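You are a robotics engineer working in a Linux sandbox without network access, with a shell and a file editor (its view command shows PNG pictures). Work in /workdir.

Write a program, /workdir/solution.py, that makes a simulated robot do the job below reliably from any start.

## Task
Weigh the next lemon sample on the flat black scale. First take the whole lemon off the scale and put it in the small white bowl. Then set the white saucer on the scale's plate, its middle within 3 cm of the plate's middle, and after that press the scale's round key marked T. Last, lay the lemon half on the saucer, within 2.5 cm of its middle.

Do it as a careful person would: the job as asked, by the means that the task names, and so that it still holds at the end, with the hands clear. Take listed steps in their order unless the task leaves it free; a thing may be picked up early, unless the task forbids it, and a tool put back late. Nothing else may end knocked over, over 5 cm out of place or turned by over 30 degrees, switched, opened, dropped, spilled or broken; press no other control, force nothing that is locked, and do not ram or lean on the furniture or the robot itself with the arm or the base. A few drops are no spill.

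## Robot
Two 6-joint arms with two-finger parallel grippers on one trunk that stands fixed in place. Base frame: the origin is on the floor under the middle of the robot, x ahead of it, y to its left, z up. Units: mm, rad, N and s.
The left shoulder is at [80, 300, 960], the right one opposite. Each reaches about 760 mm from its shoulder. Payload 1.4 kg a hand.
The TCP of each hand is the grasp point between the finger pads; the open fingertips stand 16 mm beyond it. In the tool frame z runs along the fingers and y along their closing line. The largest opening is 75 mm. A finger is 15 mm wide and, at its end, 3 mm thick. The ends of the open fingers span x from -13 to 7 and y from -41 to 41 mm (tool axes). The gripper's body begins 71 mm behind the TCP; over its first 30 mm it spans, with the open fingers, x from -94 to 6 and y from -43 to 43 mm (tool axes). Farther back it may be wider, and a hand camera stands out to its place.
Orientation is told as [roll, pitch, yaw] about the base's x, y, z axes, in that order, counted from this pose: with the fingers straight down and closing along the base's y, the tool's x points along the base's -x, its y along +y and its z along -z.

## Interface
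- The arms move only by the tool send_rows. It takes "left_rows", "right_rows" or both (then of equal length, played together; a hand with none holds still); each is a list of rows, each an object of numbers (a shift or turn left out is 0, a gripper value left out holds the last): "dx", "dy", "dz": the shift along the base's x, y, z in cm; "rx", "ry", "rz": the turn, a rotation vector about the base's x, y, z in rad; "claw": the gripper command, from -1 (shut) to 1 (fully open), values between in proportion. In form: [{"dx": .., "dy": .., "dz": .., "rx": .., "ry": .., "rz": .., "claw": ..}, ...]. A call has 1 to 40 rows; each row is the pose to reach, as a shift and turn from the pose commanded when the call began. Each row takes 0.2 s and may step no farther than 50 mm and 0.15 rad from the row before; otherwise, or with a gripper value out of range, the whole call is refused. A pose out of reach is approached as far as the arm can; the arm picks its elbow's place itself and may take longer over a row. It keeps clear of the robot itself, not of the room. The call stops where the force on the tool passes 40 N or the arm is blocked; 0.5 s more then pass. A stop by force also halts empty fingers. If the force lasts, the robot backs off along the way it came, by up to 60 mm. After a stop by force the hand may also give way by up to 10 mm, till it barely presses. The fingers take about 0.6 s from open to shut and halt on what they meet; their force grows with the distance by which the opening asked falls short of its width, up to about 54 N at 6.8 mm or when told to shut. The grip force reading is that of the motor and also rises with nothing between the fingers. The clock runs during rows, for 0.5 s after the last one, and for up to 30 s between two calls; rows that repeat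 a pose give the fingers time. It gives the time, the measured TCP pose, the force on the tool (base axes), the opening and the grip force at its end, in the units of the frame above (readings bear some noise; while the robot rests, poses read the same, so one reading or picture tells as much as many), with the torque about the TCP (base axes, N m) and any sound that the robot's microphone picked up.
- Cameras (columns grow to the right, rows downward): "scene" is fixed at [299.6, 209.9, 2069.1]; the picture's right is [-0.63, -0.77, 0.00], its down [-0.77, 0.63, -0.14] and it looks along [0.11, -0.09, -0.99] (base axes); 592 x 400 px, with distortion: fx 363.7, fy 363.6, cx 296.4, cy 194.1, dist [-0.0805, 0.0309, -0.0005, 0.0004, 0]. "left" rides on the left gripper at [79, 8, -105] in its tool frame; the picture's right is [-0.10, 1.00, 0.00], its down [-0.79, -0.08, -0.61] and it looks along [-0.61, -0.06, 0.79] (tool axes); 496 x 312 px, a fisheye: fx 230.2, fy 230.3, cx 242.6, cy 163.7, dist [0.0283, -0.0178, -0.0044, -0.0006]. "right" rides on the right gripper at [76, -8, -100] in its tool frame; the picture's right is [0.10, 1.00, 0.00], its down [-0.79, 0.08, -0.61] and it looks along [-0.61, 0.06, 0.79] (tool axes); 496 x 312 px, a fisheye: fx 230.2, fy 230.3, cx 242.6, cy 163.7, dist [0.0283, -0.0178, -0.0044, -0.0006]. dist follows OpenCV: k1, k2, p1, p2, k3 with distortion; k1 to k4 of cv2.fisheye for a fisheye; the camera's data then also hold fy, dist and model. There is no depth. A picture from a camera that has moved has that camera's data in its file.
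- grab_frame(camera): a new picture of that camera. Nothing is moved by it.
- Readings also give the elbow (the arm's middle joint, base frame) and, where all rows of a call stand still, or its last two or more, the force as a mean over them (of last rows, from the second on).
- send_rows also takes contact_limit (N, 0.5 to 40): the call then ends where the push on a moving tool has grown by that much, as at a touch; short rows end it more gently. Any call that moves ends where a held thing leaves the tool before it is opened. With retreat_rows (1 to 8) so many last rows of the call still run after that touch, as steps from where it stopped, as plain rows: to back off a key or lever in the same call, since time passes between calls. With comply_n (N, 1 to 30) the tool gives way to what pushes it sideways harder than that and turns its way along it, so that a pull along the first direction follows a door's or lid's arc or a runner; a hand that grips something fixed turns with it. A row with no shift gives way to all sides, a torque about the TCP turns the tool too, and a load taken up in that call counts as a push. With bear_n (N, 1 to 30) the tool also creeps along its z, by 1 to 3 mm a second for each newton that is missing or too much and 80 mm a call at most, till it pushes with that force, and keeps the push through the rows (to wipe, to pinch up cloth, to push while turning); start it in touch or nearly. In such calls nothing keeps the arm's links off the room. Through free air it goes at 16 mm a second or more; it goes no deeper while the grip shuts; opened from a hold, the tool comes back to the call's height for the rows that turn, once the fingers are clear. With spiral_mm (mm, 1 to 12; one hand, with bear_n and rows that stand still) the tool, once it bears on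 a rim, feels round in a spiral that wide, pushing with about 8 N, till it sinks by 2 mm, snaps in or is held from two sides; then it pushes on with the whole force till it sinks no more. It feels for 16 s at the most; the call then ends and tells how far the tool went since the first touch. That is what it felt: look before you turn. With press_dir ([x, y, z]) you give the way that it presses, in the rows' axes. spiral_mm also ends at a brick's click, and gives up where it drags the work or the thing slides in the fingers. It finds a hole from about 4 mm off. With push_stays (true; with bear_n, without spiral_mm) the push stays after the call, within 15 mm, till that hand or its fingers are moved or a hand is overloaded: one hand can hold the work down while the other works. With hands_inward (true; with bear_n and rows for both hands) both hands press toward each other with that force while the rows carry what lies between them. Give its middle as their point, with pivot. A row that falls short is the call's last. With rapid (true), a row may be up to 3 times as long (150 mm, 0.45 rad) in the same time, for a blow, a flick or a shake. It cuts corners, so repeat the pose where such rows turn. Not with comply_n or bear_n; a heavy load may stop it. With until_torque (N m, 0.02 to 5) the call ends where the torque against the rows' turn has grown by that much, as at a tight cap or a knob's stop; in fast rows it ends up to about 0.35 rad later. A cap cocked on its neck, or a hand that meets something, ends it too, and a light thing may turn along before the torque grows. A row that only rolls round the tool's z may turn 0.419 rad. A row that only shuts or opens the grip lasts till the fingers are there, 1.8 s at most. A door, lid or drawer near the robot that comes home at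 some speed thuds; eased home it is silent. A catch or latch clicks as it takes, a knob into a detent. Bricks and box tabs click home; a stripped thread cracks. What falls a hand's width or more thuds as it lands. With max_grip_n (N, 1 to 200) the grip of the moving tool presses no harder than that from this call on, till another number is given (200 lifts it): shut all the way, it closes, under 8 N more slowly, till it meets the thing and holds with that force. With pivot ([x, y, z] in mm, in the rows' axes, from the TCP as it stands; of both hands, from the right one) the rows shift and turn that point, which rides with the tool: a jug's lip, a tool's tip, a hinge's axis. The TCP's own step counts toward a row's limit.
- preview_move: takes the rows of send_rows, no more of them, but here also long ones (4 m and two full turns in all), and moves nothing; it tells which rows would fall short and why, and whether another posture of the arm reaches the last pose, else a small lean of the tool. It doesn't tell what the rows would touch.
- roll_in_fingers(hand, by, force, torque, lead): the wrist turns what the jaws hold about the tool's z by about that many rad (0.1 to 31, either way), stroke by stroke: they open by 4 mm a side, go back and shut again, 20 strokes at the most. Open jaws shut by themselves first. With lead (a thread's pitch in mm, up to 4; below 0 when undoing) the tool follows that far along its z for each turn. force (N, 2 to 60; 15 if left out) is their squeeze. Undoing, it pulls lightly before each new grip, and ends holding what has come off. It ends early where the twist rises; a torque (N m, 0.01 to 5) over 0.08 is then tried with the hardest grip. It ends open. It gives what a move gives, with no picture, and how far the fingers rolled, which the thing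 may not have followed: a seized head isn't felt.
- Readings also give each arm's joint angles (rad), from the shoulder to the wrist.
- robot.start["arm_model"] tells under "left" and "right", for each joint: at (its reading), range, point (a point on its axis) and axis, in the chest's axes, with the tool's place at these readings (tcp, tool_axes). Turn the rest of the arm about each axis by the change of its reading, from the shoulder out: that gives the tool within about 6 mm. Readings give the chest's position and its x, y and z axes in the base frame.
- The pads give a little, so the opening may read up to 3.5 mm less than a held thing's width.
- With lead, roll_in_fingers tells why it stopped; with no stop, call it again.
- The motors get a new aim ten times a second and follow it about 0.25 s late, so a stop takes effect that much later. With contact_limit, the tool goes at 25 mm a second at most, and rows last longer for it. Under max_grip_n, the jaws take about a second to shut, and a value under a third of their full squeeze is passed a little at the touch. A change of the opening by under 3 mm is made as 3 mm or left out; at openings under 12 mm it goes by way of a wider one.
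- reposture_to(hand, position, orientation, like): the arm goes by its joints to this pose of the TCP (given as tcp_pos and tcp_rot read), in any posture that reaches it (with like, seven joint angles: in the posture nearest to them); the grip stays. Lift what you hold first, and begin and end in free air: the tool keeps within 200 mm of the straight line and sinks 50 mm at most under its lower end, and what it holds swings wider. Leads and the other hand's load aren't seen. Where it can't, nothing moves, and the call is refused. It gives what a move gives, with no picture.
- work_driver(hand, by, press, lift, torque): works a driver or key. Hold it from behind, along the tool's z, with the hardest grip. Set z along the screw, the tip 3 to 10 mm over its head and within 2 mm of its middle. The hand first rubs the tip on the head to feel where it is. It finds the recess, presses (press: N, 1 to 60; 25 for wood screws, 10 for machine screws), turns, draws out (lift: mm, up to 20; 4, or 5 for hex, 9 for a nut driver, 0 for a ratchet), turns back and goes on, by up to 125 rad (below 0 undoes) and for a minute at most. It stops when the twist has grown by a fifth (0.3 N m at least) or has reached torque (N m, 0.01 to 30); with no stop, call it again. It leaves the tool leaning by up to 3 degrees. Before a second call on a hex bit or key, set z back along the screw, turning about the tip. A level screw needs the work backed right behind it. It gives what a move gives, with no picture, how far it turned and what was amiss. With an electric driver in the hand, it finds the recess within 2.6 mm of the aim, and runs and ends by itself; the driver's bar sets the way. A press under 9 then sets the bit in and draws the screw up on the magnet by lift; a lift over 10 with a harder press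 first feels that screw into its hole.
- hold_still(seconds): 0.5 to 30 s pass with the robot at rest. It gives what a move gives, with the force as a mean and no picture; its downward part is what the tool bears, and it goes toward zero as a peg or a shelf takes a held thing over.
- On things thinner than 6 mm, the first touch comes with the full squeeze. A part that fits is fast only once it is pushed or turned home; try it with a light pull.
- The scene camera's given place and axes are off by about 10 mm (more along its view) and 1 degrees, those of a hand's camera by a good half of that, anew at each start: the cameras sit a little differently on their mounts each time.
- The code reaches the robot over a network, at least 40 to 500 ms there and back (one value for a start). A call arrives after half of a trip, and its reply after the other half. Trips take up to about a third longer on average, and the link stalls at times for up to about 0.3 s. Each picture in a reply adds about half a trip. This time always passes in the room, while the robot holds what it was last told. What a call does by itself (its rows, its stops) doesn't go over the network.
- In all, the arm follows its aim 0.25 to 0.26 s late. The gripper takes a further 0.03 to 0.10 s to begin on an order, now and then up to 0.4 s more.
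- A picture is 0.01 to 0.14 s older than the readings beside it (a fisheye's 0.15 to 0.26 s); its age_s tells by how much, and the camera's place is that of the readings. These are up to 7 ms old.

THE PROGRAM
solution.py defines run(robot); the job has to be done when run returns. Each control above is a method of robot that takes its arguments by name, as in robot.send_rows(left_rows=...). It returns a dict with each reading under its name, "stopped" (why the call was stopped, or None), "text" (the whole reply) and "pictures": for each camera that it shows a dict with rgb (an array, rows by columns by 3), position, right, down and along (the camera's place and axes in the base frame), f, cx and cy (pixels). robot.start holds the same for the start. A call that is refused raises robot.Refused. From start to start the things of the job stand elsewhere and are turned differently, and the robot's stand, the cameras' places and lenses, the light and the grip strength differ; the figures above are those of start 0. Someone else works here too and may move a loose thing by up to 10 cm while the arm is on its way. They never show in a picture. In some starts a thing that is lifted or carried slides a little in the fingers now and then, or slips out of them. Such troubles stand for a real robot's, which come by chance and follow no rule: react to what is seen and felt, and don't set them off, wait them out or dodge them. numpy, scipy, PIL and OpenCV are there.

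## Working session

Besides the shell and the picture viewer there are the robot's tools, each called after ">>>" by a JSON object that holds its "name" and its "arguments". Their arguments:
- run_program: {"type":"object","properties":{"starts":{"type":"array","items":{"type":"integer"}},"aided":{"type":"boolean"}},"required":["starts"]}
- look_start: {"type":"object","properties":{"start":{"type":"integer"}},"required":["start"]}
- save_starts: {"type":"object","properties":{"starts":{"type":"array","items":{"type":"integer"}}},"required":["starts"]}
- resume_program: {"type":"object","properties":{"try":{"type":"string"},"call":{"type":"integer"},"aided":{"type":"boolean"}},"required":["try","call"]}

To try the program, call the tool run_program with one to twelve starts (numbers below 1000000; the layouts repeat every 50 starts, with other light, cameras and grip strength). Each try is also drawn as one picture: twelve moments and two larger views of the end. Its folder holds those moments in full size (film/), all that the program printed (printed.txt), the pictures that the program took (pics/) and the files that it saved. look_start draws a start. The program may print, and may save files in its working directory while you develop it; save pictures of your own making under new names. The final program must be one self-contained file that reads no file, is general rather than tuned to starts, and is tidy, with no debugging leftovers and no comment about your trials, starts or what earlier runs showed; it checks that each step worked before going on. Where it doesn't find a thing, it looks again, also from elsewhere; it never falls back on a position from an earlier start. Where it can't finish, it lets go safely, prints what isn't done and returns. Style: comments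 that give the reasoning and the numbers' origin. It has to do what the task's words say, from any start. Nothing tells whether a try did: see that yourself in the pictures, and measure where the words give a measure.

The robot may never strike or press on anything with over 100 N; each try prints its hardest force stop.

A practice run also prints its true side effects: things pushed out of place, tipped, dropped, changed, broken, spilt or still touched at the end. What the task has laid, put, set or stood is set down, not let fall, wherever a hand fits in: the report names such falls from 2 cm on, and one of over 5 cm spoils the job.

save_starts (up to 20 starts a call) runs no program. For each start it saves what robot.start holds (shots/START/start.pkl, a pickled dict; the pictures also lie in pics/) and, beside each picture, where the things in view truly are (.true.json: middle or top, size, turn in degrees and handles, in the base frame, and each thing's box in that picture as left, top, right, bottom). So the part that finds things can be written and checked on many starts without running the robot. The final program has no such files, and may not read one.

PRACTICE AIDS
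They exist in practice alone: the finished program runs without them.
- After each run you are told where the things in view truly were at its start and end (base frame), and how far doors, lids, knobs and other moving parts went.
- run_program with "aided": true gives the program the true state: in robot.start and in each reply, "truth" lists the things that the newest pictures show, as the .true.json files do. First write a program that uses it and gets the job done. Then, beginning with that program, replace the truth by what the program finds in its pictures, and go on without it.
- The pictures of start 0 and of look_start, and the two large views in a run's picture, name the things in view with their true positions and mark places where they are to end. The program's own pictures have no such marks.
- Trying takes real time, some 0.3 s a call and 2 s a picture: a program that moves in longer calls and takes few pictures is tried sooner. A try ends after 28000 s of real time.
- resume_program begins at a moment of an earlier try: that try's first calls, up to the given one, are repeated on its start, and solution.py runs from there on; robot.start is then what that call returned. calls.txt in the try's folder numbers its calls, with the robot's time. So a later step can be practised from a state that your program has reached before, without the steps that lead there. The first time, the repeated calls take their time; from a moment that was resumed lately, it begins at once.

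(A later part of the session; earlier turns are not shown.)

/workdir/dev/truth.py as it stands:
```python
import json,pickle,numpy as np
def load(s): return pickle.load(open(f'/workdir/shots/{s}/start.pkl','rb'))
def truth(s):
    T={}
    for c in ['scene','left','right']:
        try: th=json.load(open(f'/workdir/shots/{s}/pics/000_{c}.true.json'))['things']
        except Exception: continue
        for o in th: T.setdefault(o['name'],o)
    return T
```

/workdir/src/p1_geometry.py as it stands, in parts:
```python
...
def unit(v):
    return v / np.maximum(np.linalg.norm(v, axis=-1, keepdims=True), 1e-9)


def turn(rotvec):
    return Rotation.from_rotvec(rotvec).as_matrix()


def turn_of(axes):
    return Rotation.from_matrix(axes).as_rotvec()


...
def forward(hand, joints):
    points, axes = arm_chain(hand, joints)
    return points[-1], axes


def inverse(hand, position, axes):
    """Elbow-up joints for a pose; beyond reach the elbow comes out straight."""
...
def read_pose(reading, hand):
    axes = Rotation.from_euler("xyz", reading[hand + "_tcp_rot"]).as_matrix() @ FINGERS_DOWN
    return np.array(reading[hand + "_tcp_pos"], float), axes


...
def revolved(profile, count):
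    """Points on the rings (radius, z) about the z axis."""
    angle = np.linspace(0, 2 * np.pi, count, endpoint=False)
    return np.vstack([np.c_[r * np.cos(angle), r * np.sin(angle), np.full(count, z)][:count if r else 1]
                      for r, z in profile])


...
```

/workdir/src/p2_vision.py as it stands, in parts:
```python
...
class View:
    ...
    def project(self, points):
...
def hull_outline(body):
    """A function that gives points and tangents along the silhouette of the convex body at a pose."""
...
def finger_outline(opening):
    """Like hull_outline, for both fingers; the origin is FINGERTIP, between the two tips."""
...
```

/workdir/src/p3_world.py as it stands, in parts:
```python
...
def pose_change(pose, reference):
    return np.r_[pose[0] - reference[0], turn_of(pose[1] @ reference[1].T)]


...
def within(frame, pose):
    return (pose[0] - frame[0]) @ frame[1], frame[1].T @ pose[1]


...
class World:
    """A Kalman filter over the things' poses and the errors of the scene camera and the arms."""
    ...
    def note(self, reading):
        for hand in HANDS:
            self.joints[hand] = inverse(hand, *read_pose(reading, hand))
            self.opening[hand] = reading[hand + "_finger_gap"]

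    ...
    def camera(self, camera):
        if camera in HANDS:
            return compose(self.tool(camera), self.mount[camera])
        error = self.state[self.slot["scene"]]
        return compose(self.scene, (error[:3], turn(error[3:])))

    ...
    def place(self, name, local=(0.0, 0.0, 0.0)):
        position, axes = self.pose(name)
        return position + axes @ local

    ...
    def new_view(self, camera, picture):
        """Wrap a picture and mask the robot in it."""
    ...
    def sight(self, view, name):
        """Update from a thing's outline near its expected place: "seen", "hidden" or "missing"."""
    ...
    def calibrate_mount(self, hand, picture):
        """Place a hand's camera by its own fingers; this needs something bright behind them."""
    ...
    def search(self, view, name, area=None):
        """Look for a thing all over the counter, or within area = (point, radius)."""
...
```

View /workdir/v/a.png

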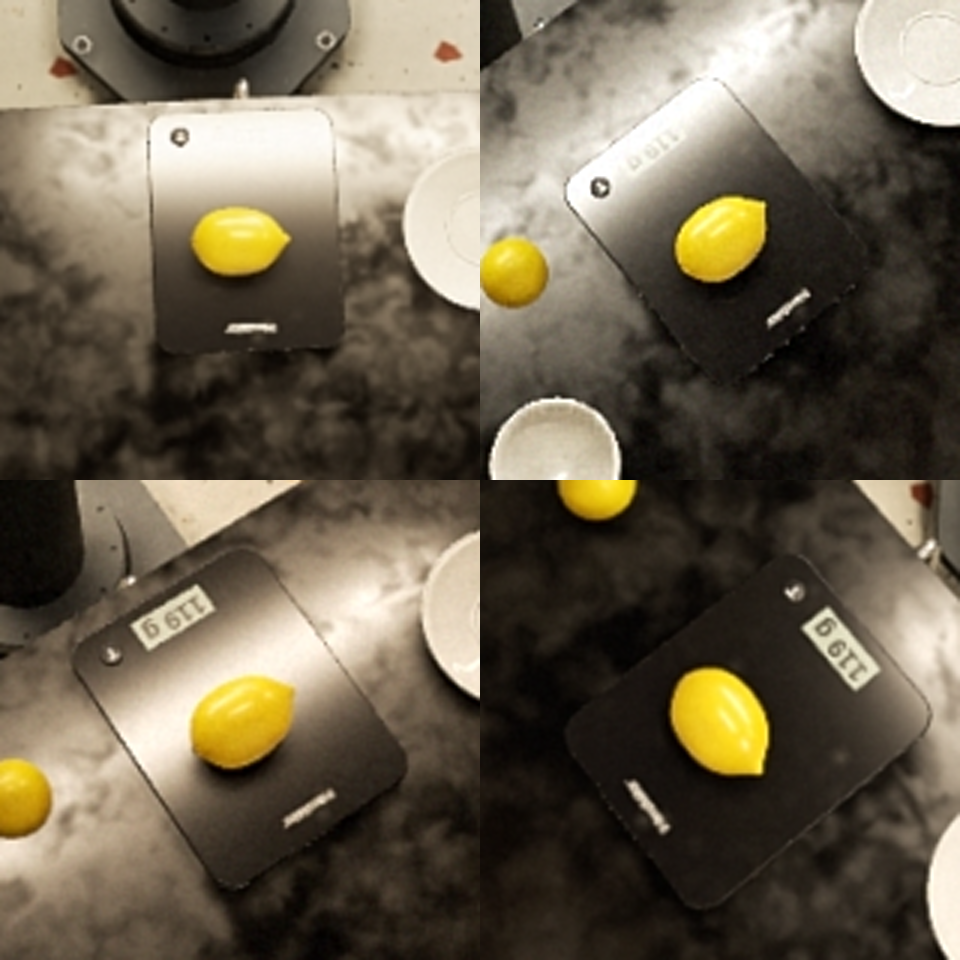

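```bash
cd /workdir; cat > dev/lib.py <<'E'
import sys,time,pickle,os; sys.path.insert(0,'/workdir/dev')
import glob
exec(''.join(open(p).read()+'\n\n' for p in sorted(glob.glob('/workdir/src/p*.py'))))
import truth as TT
N=dict(lemon='lemon',half='lemon half',bowl='sugar bowl',saucer='saucer')
np.set_printoptions(precision=1,suppress=True,linewidth=200)
def true_place(T,n):
    if n=='scale': return np.array(T['kitchen scale tare button']['centre'])+[0,0,2]
    return np.array(T[N[n]]['centre'])-[0,0,dict(lemon=0,half=19,bowl=21.5,saucer=9.5)[n]]
def est_place(W,n): return W.place(n,SCALE.key) if n=='scale' else W.place(n)
def draw(W,view,scale=2):
    im=cv2.resize(view.rgb[...,::-1].astype(np.uint8),None,fx=scale,fy=scale,interpolation=cv2.INTER_CUBIC)
    m=cv2.resize(view.mask,None,fx=scale,fy=scale,interpolation=cv2.INTER_NEAREST)
    cs,_=cv2.findContours((m>.5).astype(np.uint8),cv2.RETR_LIST,cv2.CHAIN_APPROX_NONE); cv2.drawContours(im,cs,-1,(255,128,0),1)
    def dots(P,c):
        for u,v in view.project(P[unit(P)[:,2]>0.2]): cv2.circle(im,(int(round((u+.5)*scale-.5)),int(round((v+.5)*scale-.5))),1,c,-1)
    cam=W.camera(view.camera)
    for n in W.anchor:
        pose=within(cam,W.pose(n))
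        if unit(pose[0])[2]<0.3: continue
        dots(hull_outline(SHAPES[n].points)(*pose)[0],(0,0,255))
        if n=='scale': dots(pose[0]+(SCALE.key+revolved([(8.5,0)],16))@pose[1].T,(0,255,0))
    if view.camera in HANDS: dots(finger_outline(W.opening[view.camera])(*within(W.mount[view.camera],(FINGERTIP,np.eye(3))))[0],(0,255,0))
    return im
def sheet(ims,cols):
    H=max(i.shape[0] for i in ims); W=max(i.shape[1] for i in ims)
    ims=[cv2.copyMakeBorder(i,0,H-i.shape[0],0,W-i.shape[1],0) for i in ims]
    while len(ims)%cols: ims.append(ims[0]*0)
    return np.vstack([np.hstack(ims[i:i+cols]) for i in range(0,len(ims),cols)])
E
cat > dev/t_hand.py <<'E'
exec(open('/workdir/dev/lib.py').read())
s=int(sys.argv[1]); L=pickle.load(open(f'runs/005_start{s}/log.pkl','rb')); d=TT.load(s); T=TT.truth(s)
W=World(d); v=W.new_view('scene',d['pictures']['scene'])
for n in('saucer','bowl','lemon','half','scale'): W.search(v,n,(W.place('lemon'),200) if n=='scale' else None)
ims=[]; done=set()
for e in L:
    if 'cam' not in e or e['cam']=='scene': continue
    W.note(e['read']); h=e['cam']
    if e['tag']=='cal' and h not in done:
        m0=W.mount[h]; t=time.time(); ok=W.calibrate_mount(h,e['pic']); print('cal',h,ok,W.opening[h],W.mount[h][0]-m0[0],np.degrees(turn_of(W.mount[h][1]@m0[1].T)),'%.2fs'%(time.time()-t))
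        if ok: done.add(h)
    t=time.time(); v=W.new_view(h,e['pic']); out=[]
    if e.get('truth'): T.update({o['name']:o for o in e['truth']})
    for n in list(W.anchor):
        r=W.sight(v,n); out.append(f"{n}:{r[0]}{est_place(W,n)-true_place(T,n) if r=='seen' else ''}")
    print(e['tag'],h,'%.2fs'%(time.time()-t),' '.join(out)); ims.append(draw(W,v,1))
for h in HANDS: print(h,np.degrees(W.state[W.slot[h][:6]]),W.state[W.slot[h][6:]])
cv2.imwrite('v/a.png',sheet(ims[:12],3)); cv2.imwrite('v/b.png',sheet(ims[12:24],3))
E
python3 dev/t_hand.py 8
```

```text
cal right True 75.0 [ 3.2  2.7 -3.2] [-0.1 -0.1  0. ] 0.20s
cal right 0.09s saucer:s[-7.2 10.1  8.5] bowl:s[-3.8 10.2 11.3] lemon:s[-5.1 10.8  4.6] half:s[-1.2  8.6  3.1] scale:s[-3.2  7.   0. ]
cal right 0.08s saucer:s[-6.3  7.5  1.5] bowl:s[-2.3  9.1  3. ] lemon:s[-4.9  9.5  1.3] half:s[-1.2  7.8  0.7] scale:s[-3.6  6.6  0. ]
cal right 0.08s saucer:s[-6.6  7.3  0.8] bowl:s[-2.6  8.7  2.1] lemon:s[-5.   9.2  0.6] half:s[-1.5  7.3  0.7] scale:s[-3.8  6.2  0. ]
cal right 0.08s saucer:s[-7.   7.1  0.1] bowl:s[-2.9  8.3  1.6] lemon:s[-5.2  9.   0. ] half:s[-1.9  6.8  0.9] scale:s[-4.1  5.9  0. ]
obj right 0.08s saucer:s[-7.2  7.  -0.8] bowl:s[-3.4  5.8  1.9] lemon:s[-4.3  6.8 -0.4] half:s[-2.   5.1  1.3] scale:h
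obj right 0.05s saucer:h bowl:s[-3.3  6.   2. ] lemon:h half:h scale:h
obj right 0.08s saucer:s[-5.   5.4 -0.8] bowl:s[-3.2  5.7  1.6] lemon:s[-4.4  6.8 -0.5] half:s[-1.8  5.   1.1] scale:h
obj right 0.08s saucer:s[-5.1  5.4 -0.9] bowl:s[-3.3  6.3  0.9] lemon:s[-4.4  7.5 -0.5] half:s[-2.1  5.6  0.8] scale:s[-3.3  5.  -0. ]
obj right 0.07s saucer:s[-4.9  5.8 -1.7] bowl:s[-3.1  5.7  1.9] lemon:h half:s[-1.9  5.   1.4] scale:s[-3.1  4.6 -0. ]
obj right 0.06s saucer:h bowl:s[-3.2  6.   1.7] lemon:h half:s[-2.   5.2  1.3] scale:h
obj right 0.06s saucer:s[-5.4  6.1 -0.9] bowl:h lemon:s[-4.7  7.8 -0.5] half:h scale:s[-3.6  5.5 -0. ]
obj right 0.08s saucer:s[-5.4  6.3 -0.9] bowl:s[-3.5  6.6  0.3] lemon:s[-4.8  7.5 -0.9] half:s[-2.4  5.8  0.5] scale:s[-3.5  5.3 -0. ]
obj right 0.08s saucer:s[-5.7  6.  -1.1] bowl:s[-3.5  6.7 -0. ] lemon:s[-4.8  7.6 -1. ] half:s[-2.4  5.8  0.4] scale:s[-3.6  5.4 -0. ]
obj right 0.07s saucer:s[-5.5  6.6 -1. ] bowl:h lemon:s[-4.8  7.7 -1. ] half:h scale:s[-3.5  5.8 -0. ]
obj right 0.07s saucer:h bowl:h lemon:s[-4.8  7.9 -1. ] half:h scale:s[-3.6  5.9 -0. ]
obj right 0.07s saucer:s[-5.6  6.6 -0.8] bowl:h lemon:s[-4.8  7.9 -1.1] half:h scale:s[-3.6  5.9 -0. ]
obj right 0.07s saucer:s[-5.6  6.4 -0.9] bowl:h lemon:s[-4.8  7.8 -1.1] half:h scale:s[-3.6  5.8 -0. ]
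obj right 0.07s saucer:s[-5.6  6.2 -0.9] bowl:h lemon:s[-4.7  7.7 -1.1] half:h scale:s[-3.5  5.6 -0. ]
obj right 0.07s saucer:s[-5.8  5.9 -0.9] bowl:h lemon:s[-4.8  7.6 -1.2] half:h scale:s[-3.5  5.6 -0. ]
obj right 0.07s saucer:h bowl:s[-3.6  6.8 -0.6] lemon:s[-4.8  7.7 -1.2] half:s[-2.4  6.  -0.1] scale:h
obj right 0.07s saucer:h bowl:s[-3.5  6.9 -0.5] lemon:s[-4.8  7.7 -1.1] half:s[-2.4  6.1 -0.1] scale:h
obj right 0.08s saucer:s[-5.9  5.9 -0.7] bowl:s[-3.3  7.  -0.5] lemon:s[-4.8  7.7 -1.1] half:m scale:s[-3.5  5.6 -0. ]
cal left True 75.0 [-4.7 -2.7 -1.9] [-0.1 -0.   0.1] 0.13s
cal left 0.12s saucer:s[-2.9  4.5 -0.9] bowl:s[-2.2  4.7 -0.5] lemon:s[-2.2  5.6 -1.2] half:m scale:s[-1.  4. -0.]
cal left 0.08s saucer:s[-2.4  3.9 -0.8] bowl:s[-2.1  4.6 -0.1] lemon:s[-2.1  5.5 -1. ] half:m scale:s[-0.9  4.1 -0. ]
cal left 0.08s saucer:s[-2.3  4.  -0.7] bowl:s[-2.2  4.5 -0. ] lemon:s[-2.1  5.5 -1. ] half:m scale:s[-0.9  4.1 -0. ]
cal left 0.08s saucer:s[-2.2  4.  -0.7] bowl:s[-2.2  4.5  0. ] lemon:s[-2.1  5.5 -0.9] half:m scale:s[-0.9  4.2 -0. ]
obj left 0.08s saucer:s[-2.5  4.1 -0.6] bowl:s[-1.9  4.5  0. ] lemon:s[-2.1  5.4 -0.9] half:m scale:s[-0.9  4.2 -0. ]
obj left 0.08s saucer:s[-2.6  4.  -0.5] bowl:s[-2.1  4.3  0.1] lemon:s[-2.2  5.3 -0.8] half:h scale:s[-0.9  4.1 -0. ]
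obj left 0.07s saucer:s[-2.5  4.1 -0.4] bowl:s[-2.1  4.5  0.2] lemon:s[-2.2  5.5 -0.7] half:h scale:s[-0.8  4.4 -0. ]
obj left 0.08s saucer:h bowl:s[-2.3  4.1  0.3] lemon:s[-2.2  5.4 -0.8] half:m scale:s[-1.   4.3 -0. ]
obj left 0.08s saucer:h bowl:s[-2.2  4.2  0.2] lemon:s[-2.   5.3 -0.8] half:m scale:s[-0.8  4.1 -0. ]
obj left 0.07s saucer:h bowl:s[-2.   4.   0.3] lemon:s[-1.8  5.3 -0.9] half:m scale:s[-0.6  4.  -0. ]
obj left 0.07s saucer:h bowl:s[-1.8  4.   0.2] lemon:s[-1.8  5.3 -0.9] half:m scale:h
obj left 0.06s saucer:s[-2.3  4.3 -0.6] bowl:h lemon:s[-1.8  5.3 -0.9] half:h scale:h
obj left 0.07s saucer:h bowl:s[-1.8  4.   0.2] lemon:s[-1.7  5.3 -0.9] half:m scale:s[-0.6  4.1 -0. ]
obj left 0.07s saucer:h bowl:s[-1.8  4.1  0.2] lemon:s[-1.7  5.4 -0.9] half:h scale:s[-0.6  4.2 -0. ]
obj left 0.08s saucer:h bowl:s[-1.8  4.   0.2] lemon:s[-1.6  5.3 -0.9] half:m scale:s[-0.6  4.1 -0. ]
obj left 0.08s saucer:s[-2.   4.4 -0.6] bowl:s[-1.8  3.9  0.3] lemon:s[-1.6  5.3 -0.8] half:m scale:s[-0.5  4.2 -0. ]
obj left 0.07s saucer:s[-2.   4.5 -0.5] bowl:h lemon:s[-1.6  5.3 -0.8] half:h scale:s[-0.6  4.2 -0. ]
obj left 0.08s saucer:s[-2.1  4.6 -0.5] bowl:s[-1.9  4.   0.4] lemon:s[-1.7  5.4 -0.8] half:m scale:s[-0.6  4.3 -0. ]
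obj left 0.07s saucer:s[-2.2  4.6 -0.4] bowl:s[-1.9  4.   0.4] lemon:s[-1.7  5.4 -0.8] half:h scale:s[-0.6  4.3 -0. ]
left [-0.2  0.3  0.4 -1.3  1.3 -0. ] [-8.5  2.5  6.7]
right [0.4 0.7 0.2 2.3 0.  0.7] [ 8.3 -0.4  4.9]
```

View /workdir/v/a.png

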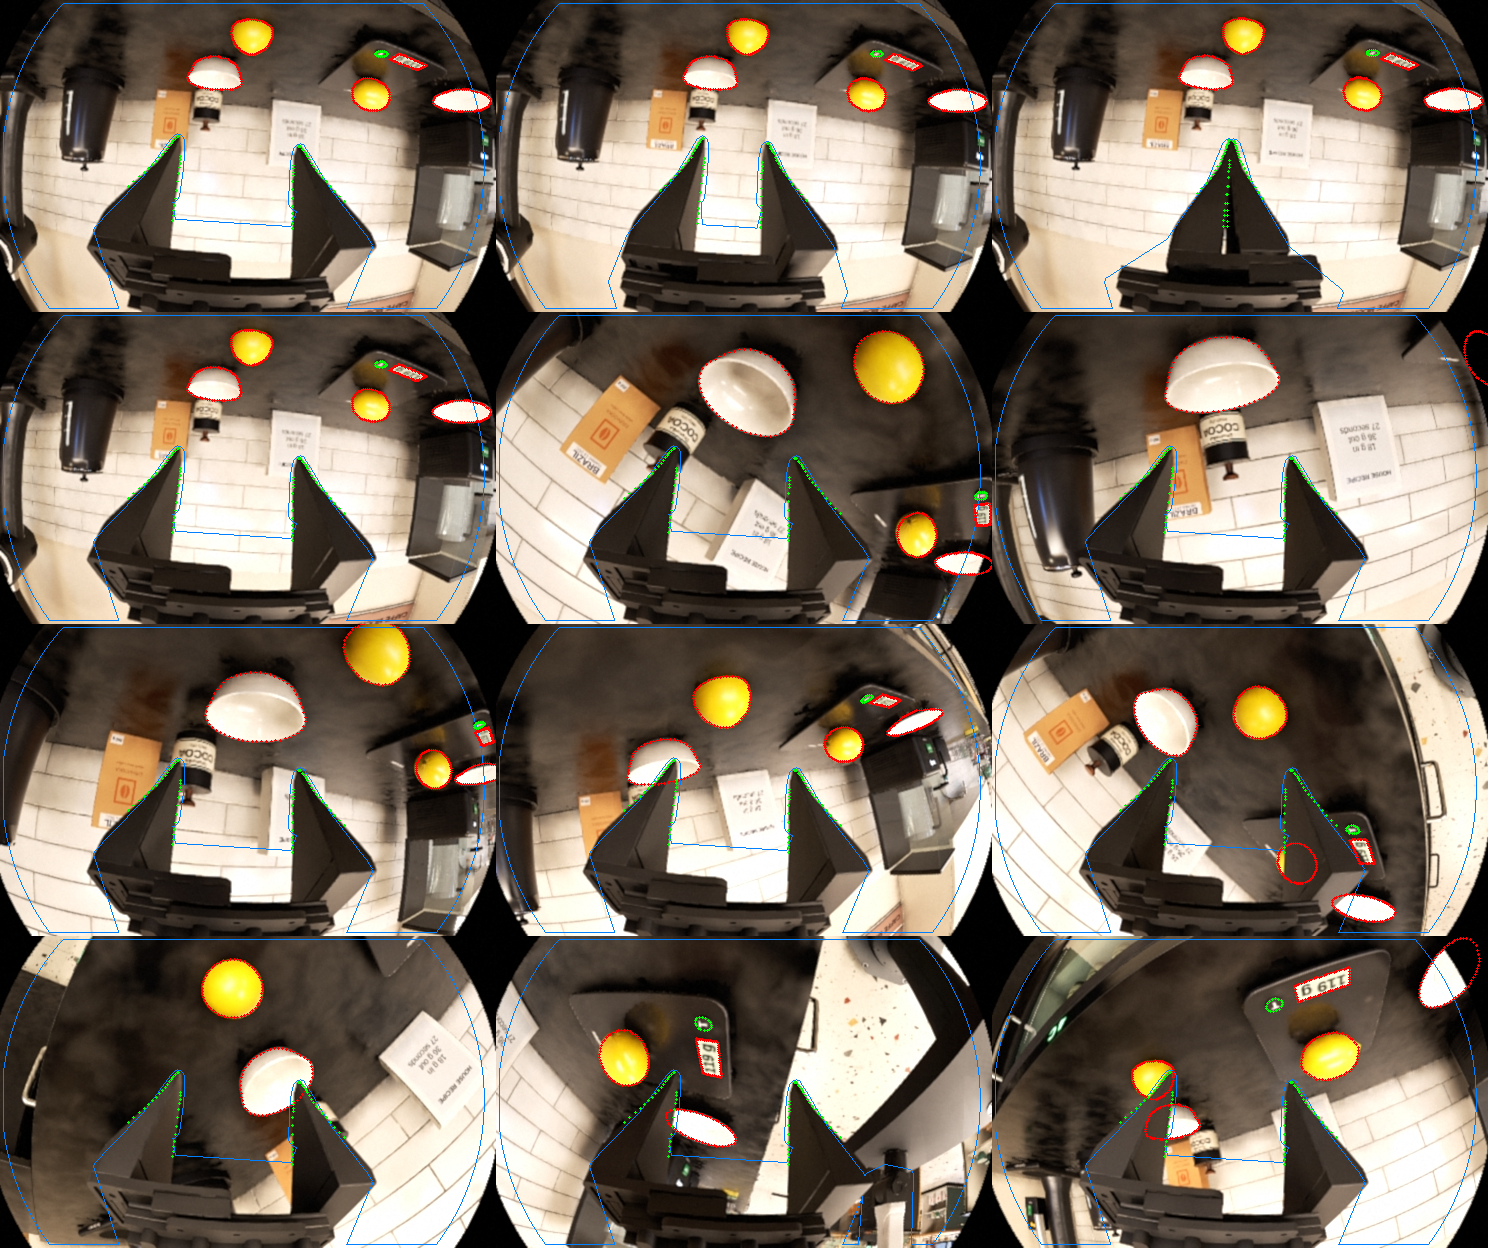

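```bash
cd /workdir; for s in 16 23; do python3 dev/t_hand.py $s | awk 'NR<4 || /True|False/ || NR%5==0 || /^left|^right/' | cut -c1-170; done
```

```text
cal right True 75.0 [-2.8  0.4  3.6] [ 0. -0. -0.] 0.20s
cal right 0.13s saucer:h bowl:s[ 1.2 -9.9 10.8] lemon:s[  3.5 -10.5   0.4] half:s[  2.2 -11.9   4.4] scale:s[  5.9 -10.4   0. ]
cal right 0.08s saucer:h bowl:s[  0.1 -12.2   5.4] lemon:s[  3.4 -10.4   1.3] half:s[  1.6 -13.2   2.5] scale:s[ 5.5 -9.9  0. ]
cal right 0.08s saucer:h bowl:s[ -0.6 -13.3   4.8] lemon:s[  3.4 -10.7   0.3] half:s[  1.4 -13.9   1.3] scale:s[ 5.1 -9.8  0. ]
obj right 0.06s saucer:h bowl:s[ -0.3 -11.5   3.1] lemon:h half:s[  1.5 -11.6   0.2] scale:h
obj right 0.07s saucer:s[  8.1 -13.3  -0.6] bowl:h lemon:s[ 3.2 -9.1 -0.2] half:s[  1.3 -11.5  -0.3] scale:s[ 4.3 -8.3  0. ]
obj right 0.08s saucer:s[  7.6 -12.5  -0.3] bowl:s[ -0.5 -10.7   1.4] lemon:s[ 3.3 -8.8 -0.6] half:s[  1.4 -11.1  -1. ] scale:s[ 4. -8. -0.]
cal left True 75.0 [ 4.4  0.9 -9.7] [-0. -0. -0.] 0.12s
cal left 0.11s saucer:s[  6.  -10.8  -0.6] bowl:s[-1.7 -8.2  1.5] lemon:s[ 1.8 -6.3 -0.7] half:s[ 0.4 -8.8 -0.9] scale:s[ 2.5 -6.  -0. ]
obj left 0.06s saucer:s[ 4.4 -6.9 -1. ] bowl:h lemon:h half:h scale:h
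obj left 0.07s saucer:h bowl:s[-1.5 -7.8  1.1] lemon:s[ 1.7 -5.8 -0.9] half:s[ 0.1 -8.2 -1.4] scale:s[ 2.  -5.4  0. ]
obj left 0.07s saucer:h bowl:s[-1.3 -7.6  0.8] lemon:s[ 1.8 -5.8 -0.9] half:s[ 0.3 -8.1 -1.4] scale:s[ 2.  -5.4  0. ]
left [-0.4  0.3  0.5  2.2 -0.5 -1.2] [13.2 -0.5  3.3]
right [ 0.1  0.7  0.3  3.6 -1.9  0.7] [13.1 -2.4  4.8]
cal right True 75.0 [-0.1  1.1 -1.1] [ 0. -0. -0.] 0.20s
cal right 0.11s saucer:h bowl:s[11.3 13.2  6.8] lemon:s[5.4 7.8 0.9] half:h scale:s[7.7 5.2 0. ]
cal right 0.07s saucer:h bowl:s[11.2  7.3  2.6] lemon:s[5.7 8.3 1.6] half:h scale:s[ 7.9  5.4 -0. ]
cal right 0.08s saucer:h bowl:s[11.9  7.3  2.4] lemon:s[6.  8.8 1.5] half:h scale:s[ 7.9  6.  -0. ]
obj right 0.07s saucer:h bowl:s[8.  3.4 3.5] lemon:s[6.4 5.2 0.9] half:s[8.  2.8 1.3] scale:h
obj right 0.07s saucer:h bowl:h lemon:s[ 5.9  4.9 -0. ] half:s[7.6 2.6 0.4] scale:s[6.8 3.2 0. ]
obj right 0.08s saucer:s[4.6 2.9 1.8] bowl:s[7.3 3.5 1.7] lemon:s[5.7 4.9 0. ] half:s[7.5 2.6 0.1] scale:s[6.6 3.4 0. ]
cal left True 75.0 [ 5.6 -4.5  1.1] [-0.1  0.   0. ] 0.13s
cal left 0.13s saucer:s[2.7 2.7 1.4] bowl:s[6.1 3.5 1.5] lemon:s[ 5.1  4.8 -0. ] half:h scale:s[ 6.1  3.4 -0. ]
obj left 0.06s saucer:s[3.3 3.2 0.9] bowl:h lemon:s[ 4.6  4.1 -0.1] half:h scale:h
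obj left 0.07s saucer:h bowl:s[5.3 2.1 2. ] lemon:s[ 4.6  3.5 -0.2] half:s[5.8 0.9 0.6] scale:h
obj left 0.07s saucer:h bowl:s[5.3 1.8 1.9] lemon:s[ 4.6  3.6 -0.4] half:s[5.9 0.8 0.7] scale:s[5.4 2.2 0. ]
left [ 0.3  0.2 -0.2 -4.5  0.   0. ] [-19.    0.8   4.2]
right [ 1.   0.5 -0.4 -1.5 -2.3  4.1] [-4.8 -1.5  5.2]
```

```bash
cd /workdir; python3 - <<'E'
exec(open('/workdir/dev/lib.py').read())
np.set_printoptions(precision=0)
for s in range(50):
    T=TT.truth(s); d=TT.load(s)
    k=T.get('kitchen scale pan') or T['kitchen scale']; b=T.get('blender start key')
    yaw=k['yaw']+90; cy=(b['yaw']+90) if b else np.nan
    pan=np.array(k.get('top') or k['centre']); A=turn(np.radians(cy if b else yaw)*UP)
    f=lambda n:((np.array(T[n].get('centre') or T[n]['top'])-pan)@A)[:2] if n in T else None
    print(s,'yaw %.0f cnt %.0f'%(yaw,cy),pan[:2],'sau',f('saucer'),'half',f('lemon half'),'bowl',f('sugar bowl'),'bl',f('blender start key'),'cam',np.array(d['pictures']['scene']['position']),'L',np.array(d['left_tcp_pos']),'R',np.array(d['right_tcp_pos']))
E
```

```text
Traceback (most recent call last):
  File "<stdin>", line 6, in <module>
KeyError: 'yaw'
```

```bash
cd /workdir; python3 - <<'E'
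exec(open('/workdir/dev/lib.py').read())
np.set_printoptions(precision=0)
for k,v in TT.truth(0).items(): print(v)
for s in range(50):
    T=TT.truth(s); d=TT.load(s)
    k=T.get('kitchen scale pan') or T['kitchen scale']; b=T.get('blender start key')
    yaw=k['yaw']+90; cy={9:45,11:-45,15:-45,25:-45}.get(s,0)
    pan=np.array(k.get('top') or k['centre']); A=turn(np.radians(cy)*UP)
    f=lambda n:((np.array(T[n].get('centre') or T[n]['top'])-pan)@A)[:2] if n in T else None
    print(s,'%.0f'%(yaw-cy),pan[:2],'s',f('saucer'),'h',f('lemon half'),'b',f('sugar bowl'),'bl',f('blender start key'),'cam',np.array(d['pictures']['scene']['position'])[:2],'z',round(d['left_tcp_pos'][2]),round(d['right_tcp_pos'][2]))
E
```

```text
{'name': 'lemon', 'centre': [546.0, 104.0, 966.0], 'corners': [[574.0, 97.0, 968.0], [545.0, 150.0, 967.0], [517.0, 106.0, 964.0], [545.0, 65.0, 966.0]], 'top_z': 995.0, 'box': [261, 149, 284, 171]}
{'name': 'sugar bowl', 'centre': [593.0, -199.0, 941.0], 'size': [100.0, 95.0, 43.0], 'yaw': 142.0, 'tilt': 0, 'foot_top_z': [920.0, 963.0], 'box': [321, 74, 352, 106]}
{'name': 'saucer', 'centre': [428.0, 473.0, 930.0], 'size': [150.0, 148.0, 20.0], 'yaw': 94.0, 'tilt': 0, 'foot_top_z': [920.0, 940.0], 'box': [182, 241, 231, 290]}
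{'name': 'kitchen scale pan', 'top': [548.0, 113.0, 938.0], 'size': [146.0, 140.0], 'yaw': -90.0}
{'name': 'kitchen scale tare button', 'centre': [444.0, 58.0, 939.0], 'handles': [[444.0, 58.0, 941.0]], 'moves': 'slides', 'axis': [0.0, 0.0, -1.0], 'now': -0.0, 'shut_open': [0.0, 2.0], 'box': [303, 174, 308, 179]}
{'name': 'lemon half', 'centre': [505.0, -68.0, 939.0], 'size': [58.0, 58.0, 38.0], 'yaw': -23.0, 'tilt': 0, 'foot_top_z': [920.0, 958.0], 'box': [314, 129, 332, 147]}
{'name': 'kitchen scale', 'centre': [530.0, 113.0, 929.0], 'size': [170.0, 220.0, 18.0], 'yaw': -90.0, 'tilt': 0, 'foot_top_z': [920.0, 938.0], 'box': [235, 127, 315, 208]}
{'name': 'blender start key', 'centre': [566.0, 480.0, 982.0], 'handles': [[562.0, 480.0, 982.0]], 'moves': 'slides', 'axis': [1.0, 0.0, 0.0], 'now': -0.0, 'shut_open': [0.0, 4.0], 'box': [166, 227, 180, 239]}
{'name': 'blender jar', 'centre': [663.0, 480.0, 1165.0], 'size': [120.0, 158.0, 190.0], 'yaw': -90.0, 'tilt': 0, 'foot_top_z': [1070.0, 1260.0], 'box': [116, 178, 155, 226]}
0 0 [548. 113.] s [-120.  360.] h [ -43. -181.] b [  45. -312.] bl [ 18. 367.] cam [300. 210.] z 1033 1034
1 0 [644. -50.] s [-116.  198.] h [-130. -310.] b [  52. -220.] bl [-78. 430.] cam [188. -96.] z 1033 1035
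2 0 [632. -50.] s [-141.  363.] h [ -98. -310.] b [ -63. -196.] bl [-66. 430.] cam [ 492. -268.] z 1031 1034
3 0 [648.  23.] s [-95. 277.] h [ -58. -193.] b [  26. -355.] bl [ 18. 357.] cam [576. 224.] z 885 884
4 0 [ 657. -100.] s [-116.  302.] h [-161. -238.] b [   3. -180.] bl [-41. 430.] cam [433. -70.] z 885 884
5 0 [629.   0.] s [-100.  251.] h [-195. -127.] b [ -14. -218.] bl [-13. 430.] cam [629. -83.] z 885 884
6 0 [ 648. -150.] s [-145.  222.] h [ -91. -216.] b [  52. -220.] bl [-82. 430.] cam [384. 191.] z 1033 1035
7 0 [540.  50.] s [-77. 201.] h [ -85. -166.] b [  -2. -331.] bl [ 76. 430.] cam [397.  70.] z 885 884
8 0 [598.   0.] s [-57. 224.] h [ -60. -235.] b [  57. -291.] bl [ 18. 480.] cam [ 405. -310.] z 884 884
9 0 [508. 508.] s [-157.  338.] h [-155. -200.] b [ -49. -209.] bl [-52. 430.] cam [61.  7.] z 1034 884
10 0 [532.  50.] s [ -3. 207.] h [ -44. -191.] b [  20. -351.] bl [ 84. 430.] cam [558. -82.] z 885 884
11 0 [ 529. -529.] s [-127.  217.] h [-136. -244.] b [  52. -220.] bl None cam [ 272. -511.] z 1033 1034
12 0 [556.   0.] s [-73. 358.] h [ -67. -240.] b [  97. -347.] bl [ 60. 430.] cam [485. 114.] z 885 884
13 0 [549. -50.] s [-50. 319.] h [  14. -131.] b [  -1. -355.] bl [ 67. 430.] cam [ 260. -207.] z 885 884
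14 0 [607.  50.] s [-183.  283.] h [ -80. -142.] b [ -65. -263.] bl [-41. 430.] cam [ 397. -219.] z 1033 1035
15 0 [ 575. -504.] s [-212.  288.] h [-147. -310.] b [  52. -221.] bl None cam [ 247. -482.] z 1033 1034
16 0 [557.   0.] s [-23. 358.] h [  47. -176.] b [   2. -283.] bl [ 59. 430.] cam [350. 398.] z 886 885
17 0 [548.  31.] s [-98. 348.] h [-114. -295.] b [ -41. -160.] bl [ 18. 399.] cam [323. 291.] z 1033 1034
18 0 [649.  50.] s [-133.  246.] h [-200.  -76.] b [ -55. -283.] bl [-83. 430.] cam [ 531. -117.] z 1034 1035
19 0 [558.   0.] s [ -1. 215.] h [-106. -288.] b [  82. -281.] bl [ 58. 430.] cam [564. 458.] z 886 884
20 0 [609. -50.] s [-185.  245.] h [ -60. -198.] b [  52. -220.] bl [-43. 430.] cam [ 472. -158.] z 1032 1034
21 0 [613.  50.] s [-171.  266.] h [-172. -198.] b [ -11. -305.] bl [-47. 430.] cam [413. 109.] z 1033 1034
22 0 [619.   0.] s [-76. 206.] h [ -59. -223.] b [  52. -220.] bl [-103.  430.] cam [229. 154.] z 1034 1035
23 0 [545.   0.] s [-22. 257.] h [ -86. -204.] b [  61. -342.] bl [ 71. 430.] cam [187. 228.] z 886 884
24 0 [542.   0.] s [-10. 217.] h [-103. -311.] b [  60. -355.] bl [ 74. 430.] cam [713. -72.] z 885 884
25 0 [ 545. -545.] s [-175.  280.] h [-132. -197.] b [  52. -221.] bl None cam [ 234. -360.] z 1033 1034
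26 0 [631.  50.] s [-193.  231.] h [ -58. -141.] b [ -23. -345.] bl [-65. 430.] cam [483.  14.] z 1032 1034
27 0 [557.   0.] s [-19. 254.] h [ -95. -155.] b [  52. -220.] bl [-41. 430.] cam [ 697. -174.] z 1033 1035
28 0 [637. 100.] s [-169.  335.] h [ -75. -154.] b [ -28. -303.] bl [-21. 430.] cam [449. 312.] z 885 884
29 0 [620.   0.] s [-105.  370.] h [-144. -197.] b [  11. -315.] bl [ 46. 430.] cam [479. 130.] z 885 885
30 0 [600.   0.] s [-46. 240.] h [ -87. -149.] b [  36. -271.] bl [ 66. 430.] cam [578. -19.] z 886 885
31 0 [630.   0.] s [-145.  294.] h [ -75. -144.] b [ -10. -296.] bl [-14. 430.] cam [446.  70.] z 884 884
32 0 [598. 123.] s [-114.  201.] h [ -81. -322.] b [  12. -189.] bl [ 18. 357.] cam [341. 230.] z 884 884
33 0 [598. -50.] s [-125.  278.] h [-103. -273.] b [   7. -177.] bl [-32. 430.] cam [519. -78.] z 1033 1035
34 0 [629.   0.] s [-124.  257.] h [-117. -253.] b [  52. -220.] bl [-113.  430.] cam [ 225. -136.] z 1032 1032
35 0 [648.  60.] s [-133.  353.] h [-138. -294.] b [  28. -283.] bl [ 18. 370.] cam [232. 179.] z 885 884
36 0 [598.  47.] s [-49. 258.] h [-146. -206.] b [  -1. -198.] bl [ 18. 383.] cam [414. -91.] z 885 885
37 0 [ 650. -100.] s [-134.  333.] h [-121. -164.] b [ -48. -289.] bl [-34. 430.] cam [ 340. -335.] z 885 884
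38 0 [598. -23.] s [-139.  257.] h [ -94. -150.] b [  33. -298.] bl [ 18. 353.] cam [213. 174.] z 885 884
39 0 [552. -50.] s [ 39. 220.] h [ -53. -173.] b [ -31. -301.] bl [ 64. 430.] cam [ 743. -258.] z 888 884
40 0 [549.   0.] s [ -4. 199.] h [ -85. -253.] b [  88. -340.] bl [ 67. 430.] cam [ 195. -153.] z 885 884
41 0 [576.   0.] s [-201.  289.] h [-164. -159.] b [ -17. -271.] bl [-60. 430.] cam [ 44. -48.] z 1033 1034
42 0 [651.  50.] s [-188.  207.] h [-189. -227.] b [ -46. -219.] bl [-35. 430.] cam [189. 127.] z 885 884
43 0 [598.  56.] s [  6. 283.] h [-150. -258.] b [  30. -334.] bl [ 18. 474.] cam [518. 107.] z 886 885
44 0 [598.  46.] s [-69. 314.] h [-101. -284.] b [  62. -288.] bl [ 18. 384.] cam [461. 192.] z 885 884
45 0 [598. -16.] s [-110.  233.] h [-156. -201.] b [  34. -333.] bl [ 18. 396.] cam [374. 287.] z 885 884
46 0 [ 610. -100.] s [-169.  277.] h [ -69. -314.] b [  52. -220.] bl [-94. 430.] cam [ 99. -69.] z 1033 1034
47 0 [620. -50.] s [-133.  330.] h [-119. -267.] b [  52. -220.] bl [-54. 430.] cam [ 458. -162.] z 1033 1034
48 0 [648.  98.] s [-98. 218.] h [ -44. -222.] b [  24. -340.] bl [ 18. 382.] cam [680. 273.] z 885 884
49 0 [651.  50.] s [-134.  247.] h [-148. -226.] b [  52. -220.] bl [-85. 430.] cam [ 606. -138.] z 1032 1034
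```

```bash
cd /workdir; python3 - <<'E'
exec(open('/workdir/dev/lib.py').read())
np.set_printoptions(precision=2)
for s in (8,16,23):
    L=pickle.load(open(f'runs/005_start{s}/log.pkl','rb')); d=TT.load(s)
    for h in HANDS:
        prev=inverse(h,*read_pose(d,h)); X=[];Y=[]
        for e in L:
            if e['tag']=='go' and e['hand']==h:
                qa=inverse(h,*e['cmd']); qr=inverse(h,*read_pose(e['read'],h)); dq=qr-prev; prev=qr
                if 'short' in e['read']['text']: break
                X.append(dq);Y.append(qa-qr)
        X=np.degrees(X);Y=np.degrees(Y); o=[]
        for j in range(6):
            a=Y[X[:,j]>1.5,j]; b=Y[X[:,j]<-1.5,j]
            o.append('%5.2f±%.2f/%5.2f±%.2f'%(a.mean(),a.std(),b.mean(),b.std()) if len(a) and len(b) else '-')
        print(s,h[0],len(X),' | '.join(o))
print(L[3]['read']['text'])
E
cat runs/004_start0/printed.txt | head -60
```

```text
8 l 22  0.26±0.04/-0.21±0.05 |  0.50±0.13/-0.61±0.18 |  0.43±0.21/-0.41±0.36 |  0.29±0.26/-0.48±0.29 |  0.36±0.14/-0.43±0.14 |  0.32±0.09/-0.24±0.13
8 r 25  0.16±0.06/-0.24±0.10 |  0.69±0.24/-0.69±0.21 |  0.42±0.29/-0.57±0.43 |  0.51±0.37/-0.48±0.31 |  0.34±0.14/-0.23±0.13 |  0.34±0.15/-0.38±0.08
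16 l 22  0.17±0.07/-0.23±0.07 |  0.74±0.23/-0.45±0.23 | -0.01±0.47/-0.71±0.39 |  0.50±0.29/-0.19±0.42 |  0.34±0.10/-0.39±0.15 |  0.38±0.12/-0.33±0.16
16 r 25  0.12±0.11/-0.18±0.10 |  0.42±0.23/-0.73±0.20 |  0.42±0.31/-0.30±0.40 |  0.30±0.27/-0.44±0.22 |  0.43±0.17/-0.23±0.20 |  0.34±0.16/-0.36±0.16
23 l 22  0.13±0.17/-0.25±0.07 |  0.30±0.35/-0.47±0.36 |  0.10±0.71/ 0.04±0.78 |  0.22±0.68/-0.30±0.46 |  0.51±0.22/-0.30±0.14 |  0.31±0.11/-0.47±0.19
23 r 25  0.21±0.15/-0.20±0.11 |  0.50±0.21/-0.51±0.27 |  0.36±0.29/-0.40±0.44 |  0.19±0.18/-0.39±0.20 |  0.27±0.08/-0.42±0.15 |  0.34±0.19/-0.40±0.13
t: 9.7
left_tcp_pos: [290.8, 300.5, 1038.5]
left_tcp_rot: [0.003, -0.171, 0.0]
left_ft_force: [-0.4, 0.2, -1.7]
left_mean force: [0.13, -0.14, -1.46]
left_moment: [0.02, -0.02, 0.06]
left_finger_gap: 75.0
left_grasp_force: 0.0
left_joint angles: [0.0, -0.12, 0.0, 1.688, 1.403, 1.574, 0.0]
left_elbow: [48.0, 300.0, 1222.0]
right_tcp_pos: [379.6, -239.8, 1119.7]
right_tcp_rot: [-0.002, -0.951, 0.009]
right_ft_force: [2.5, -0.7, 0.9]
right_mean force: [1.93, -0.25, 2.42]
right_moment: [-0.02, 0.06, 0.02]
right_finger_gap: 75.0
right_grasp_force: 0.0
right_joint angles: [0.276, -0.375, 0.0, 1.82, 0.764, 1.789, 0.157]
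right_elbow: [-14.1, -321.0, 1206.1]
right joints allow a turn about the tool's z of: [1.92, -2.269]
chest position: [0.2, 0.0, 959.9]
chest axes: [[1.0, 0.0, 0.0], [0.0, 1.0, 0.0], [0.0, 0.0, 1.0]]
go right [ 238. -462. 1064.] err [ -0.2   0.1 -30. ] [0. 0. 0.] F [-1.1, 0.6, -0.8] None gap 75.0 []
t: 0.9
left_tcp_pos: [305.9, 299.8, 1032.9]
left_tcp_rot: [-0.007, -0.002, -0.002]
left_ft_force: [0.2, 0.1, 0.6]
left_moment: [0.01, -0.01, 0.03]
left_finger_gap: 75.0
left_grasp_force: 0.0
left_joint angles: [-0.002, 0.086, 0.0, 1.525, 1.529, 1.564, -0.005]
left_elbow: [101.9, 299.8, 1223.1]
right_tcp_pos: [237.6, -462.0, 1034.1]
right_tcp_rot: [-0.003, -0.003, -0.006]
right_ft_force: [-1.1, 0.6, -0.8]
right_moment: [-0.01, -0.03, -0.01]
right_finger_gap: 75.0
right_grasp_force: 0.1
right_joint angles: [-0.632, 0.024, 0.0, 1.585, 1.529, 1.571, -0.627]
right_elbow: [81.0, -316.0, 1224.1]
right hand out of reach, approached as far as the arm can: row 1 (row 1: joint 4 at its end (1 is at the shoulder); short by 28.0 mm and 0.0 rad)
right joints allow a turn about the tool's z of: [2.618, -1.047]
chest position: [-0.1, 0.1, 960.0]
chest axes: [[1.0, 0.0, 0.0], [0.0, 1.0, 0.0], [0.0, 0.0, 1.0]]
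taken dict_keys(['stopped', 'text', 'taken', 'truth', 'pictures'])
go right [ 380 -200 1060] err [-2.5 -1.8  0.7] [0.1 0.2 0.2] F [-3.4, -2.9, -3.1] None gap 75.0 []
go right [ 420 -100 1040] err [3.8 1.5 2.2] [ 0.5 -0.7 -0.1] F [-6.0, -3.9, -4.9] None gap 75.0 []
go right [ 430  -10 1010] err [-0.5 -1.4  0.6] [-0.2  0.3  0. ] F [2.8, 1.8, 2.5] None gap 75.0 []
go right [ 430  -10 1010] err [-0.2  0.2 -1.4] [-0.3 -0.   0.1] F [-0.3, -0.8, 0.0] None gap 0.0 []
go right [ 430  -10 1010] err [0.4 0.8 1.8] [-0.2 -0.2  0.1] F [-4.2, -3.4, -3.1] None gap 0.0 []
go right [ 470    0 1050] err [ 0.2  1.5 -6.4] [-0.   0.7  0.3] F [5.3, 1.7, 1.5] None gap 75.0 []
go right [ 470    0 1050] err [-0.6 -2.1  6.8] [ 1.   0.1 -0.1] F [-3.9, -3.7, -2.5] None gap 75.0 []
go right [ 470    0 1050] err [ 1.3  0.3 -8.1] [-0.7  0.5 -0. ] F [4.7, 4.7, 2.5] None gap 75.0 []
go right [ 450 -200 1020] err [-2.2  1.8  6.5] [-1.1 -0.8  0.5] F [-5.7, -1.3, -2.7] None gap 75.0 []
go left [ 330  420 1020] err [-2.8 -3.9 -1.5] [-0.1  0.5 -0.6] F [-3.7, -2.4, -3.0] None gap 75.0 []
go left [ 330  420 1020] err [4.2 3.1 1.9] [-0.1 -0.3  0.3] F [2.8, 0.8, 1.6] None gap 75.0 []
go left [ 360  440 1000] err [-0.5  0.5 -0.8] [-0.1  0.4 -0.1] F [2.5, 1.1, 1.2] None gap 75.0 []
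go left [360 440 970] err [-0.7  0.1  0.2] [-0.1  0.2  0.1] F [2.7, 1.2, 0.4] None gap 75.0 []
```

```bash
cd /workdir; python3 - <<'E'
exec(open('/workdir/dev/lib.py').read())
np.set_printoptions(precision=2)
def jac(h,q):
    p=forward(h,q); return np.array([pose_change(forward(h,q+1e-5*e),p)/1e-5 for e in np.eye(6)]).T
from scipy.optimize import least_squares
for s in (8,16,23):
    L=pickle.load(open(f'runs/005_start{s}/log.pkl','rb')); d=TT.load(s)
    for h in HANDS:
        D=[]
        for e in L:
            if e['tag']=='go' and e['hand']==h:
                if 'short' in e['read']['text']: break
                r=e['read']; qr=inverse(h,*read_pose(r,h)); J=jac(h,qr)
                w=np.r_[np.array(r[h+'_ft_force'])/1000,r[h+'_moment']]
                D.append((pose_change(e['cmd'],read_pose(r,h)),J,J.T@w))
        def res(x): return np.concatenate([(dp+x[6:]-J@(x[:6]*t))*[1,1,1,200,200,200] for dp,J,t in D])
        f=least_squares(res,np.r_[np.ones(6)*.01,np.zeros(6)],loss='soft_l1')
        R=res(f.x).reshape(-1,6)
        print(s,h[0],'K',1/f.x[:6],'off',f.x[6:9],np.degrees(f.x[9:]),'res',R[:,:3].std(0),np.degrees(R[:,3:].std(0)/200))
E
```

```text
8 l K [ -421.05   307.34   362.95 -1374.78   144.4    -56.56] off [ 0.09  0.17 -0.65] [0.2  0.31 0.  ] res [1.23 0.8  3.31] [0.39 0.35 0.25]
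8 r K [-316.35  163.59  451.33 5152.57  -38.69  -63.65] off [ 0.06  0.15 -0.99] [-0.17  0.23  0.12] res [1.13 1.05 2.37] [0.29 0.44 0.3 ]
16 l K [ -745.94   122.61 -2608.09   531.12  -170.54   -36.49] off [-0.33  0.03 -1.21] [ 0.04  0.26 -0.05] res [1.21 1.25 2.44] [0.26 0.36 0.3 ]
16 r K [5782.65  144.86 3606.65 1452.18 -189.54  -38.05] off [ 0.37 -0.04 -1.73] [-0.18  0.35 -0.04] res [1.14 0.86 2.09] [0.32 0.37 0.27]
23 l K [-43373.38    180.15    750.79  -2332.95    -90.26    -44.46] off [ 0.07 -0.11 -0.77] [ 0.07  0.19 -0.02] res [1.46 0.94 2.55] [0.3  0.44 0.33]
23 r K [ -214.92   129.67 -3283.02  1218.95    75.91   -71.95] off [-0.28  0.14 -1.01] [-0.03  0.25  0.07] res [1.22 1.13 1.95] [0.29 0.33 0.35]
```

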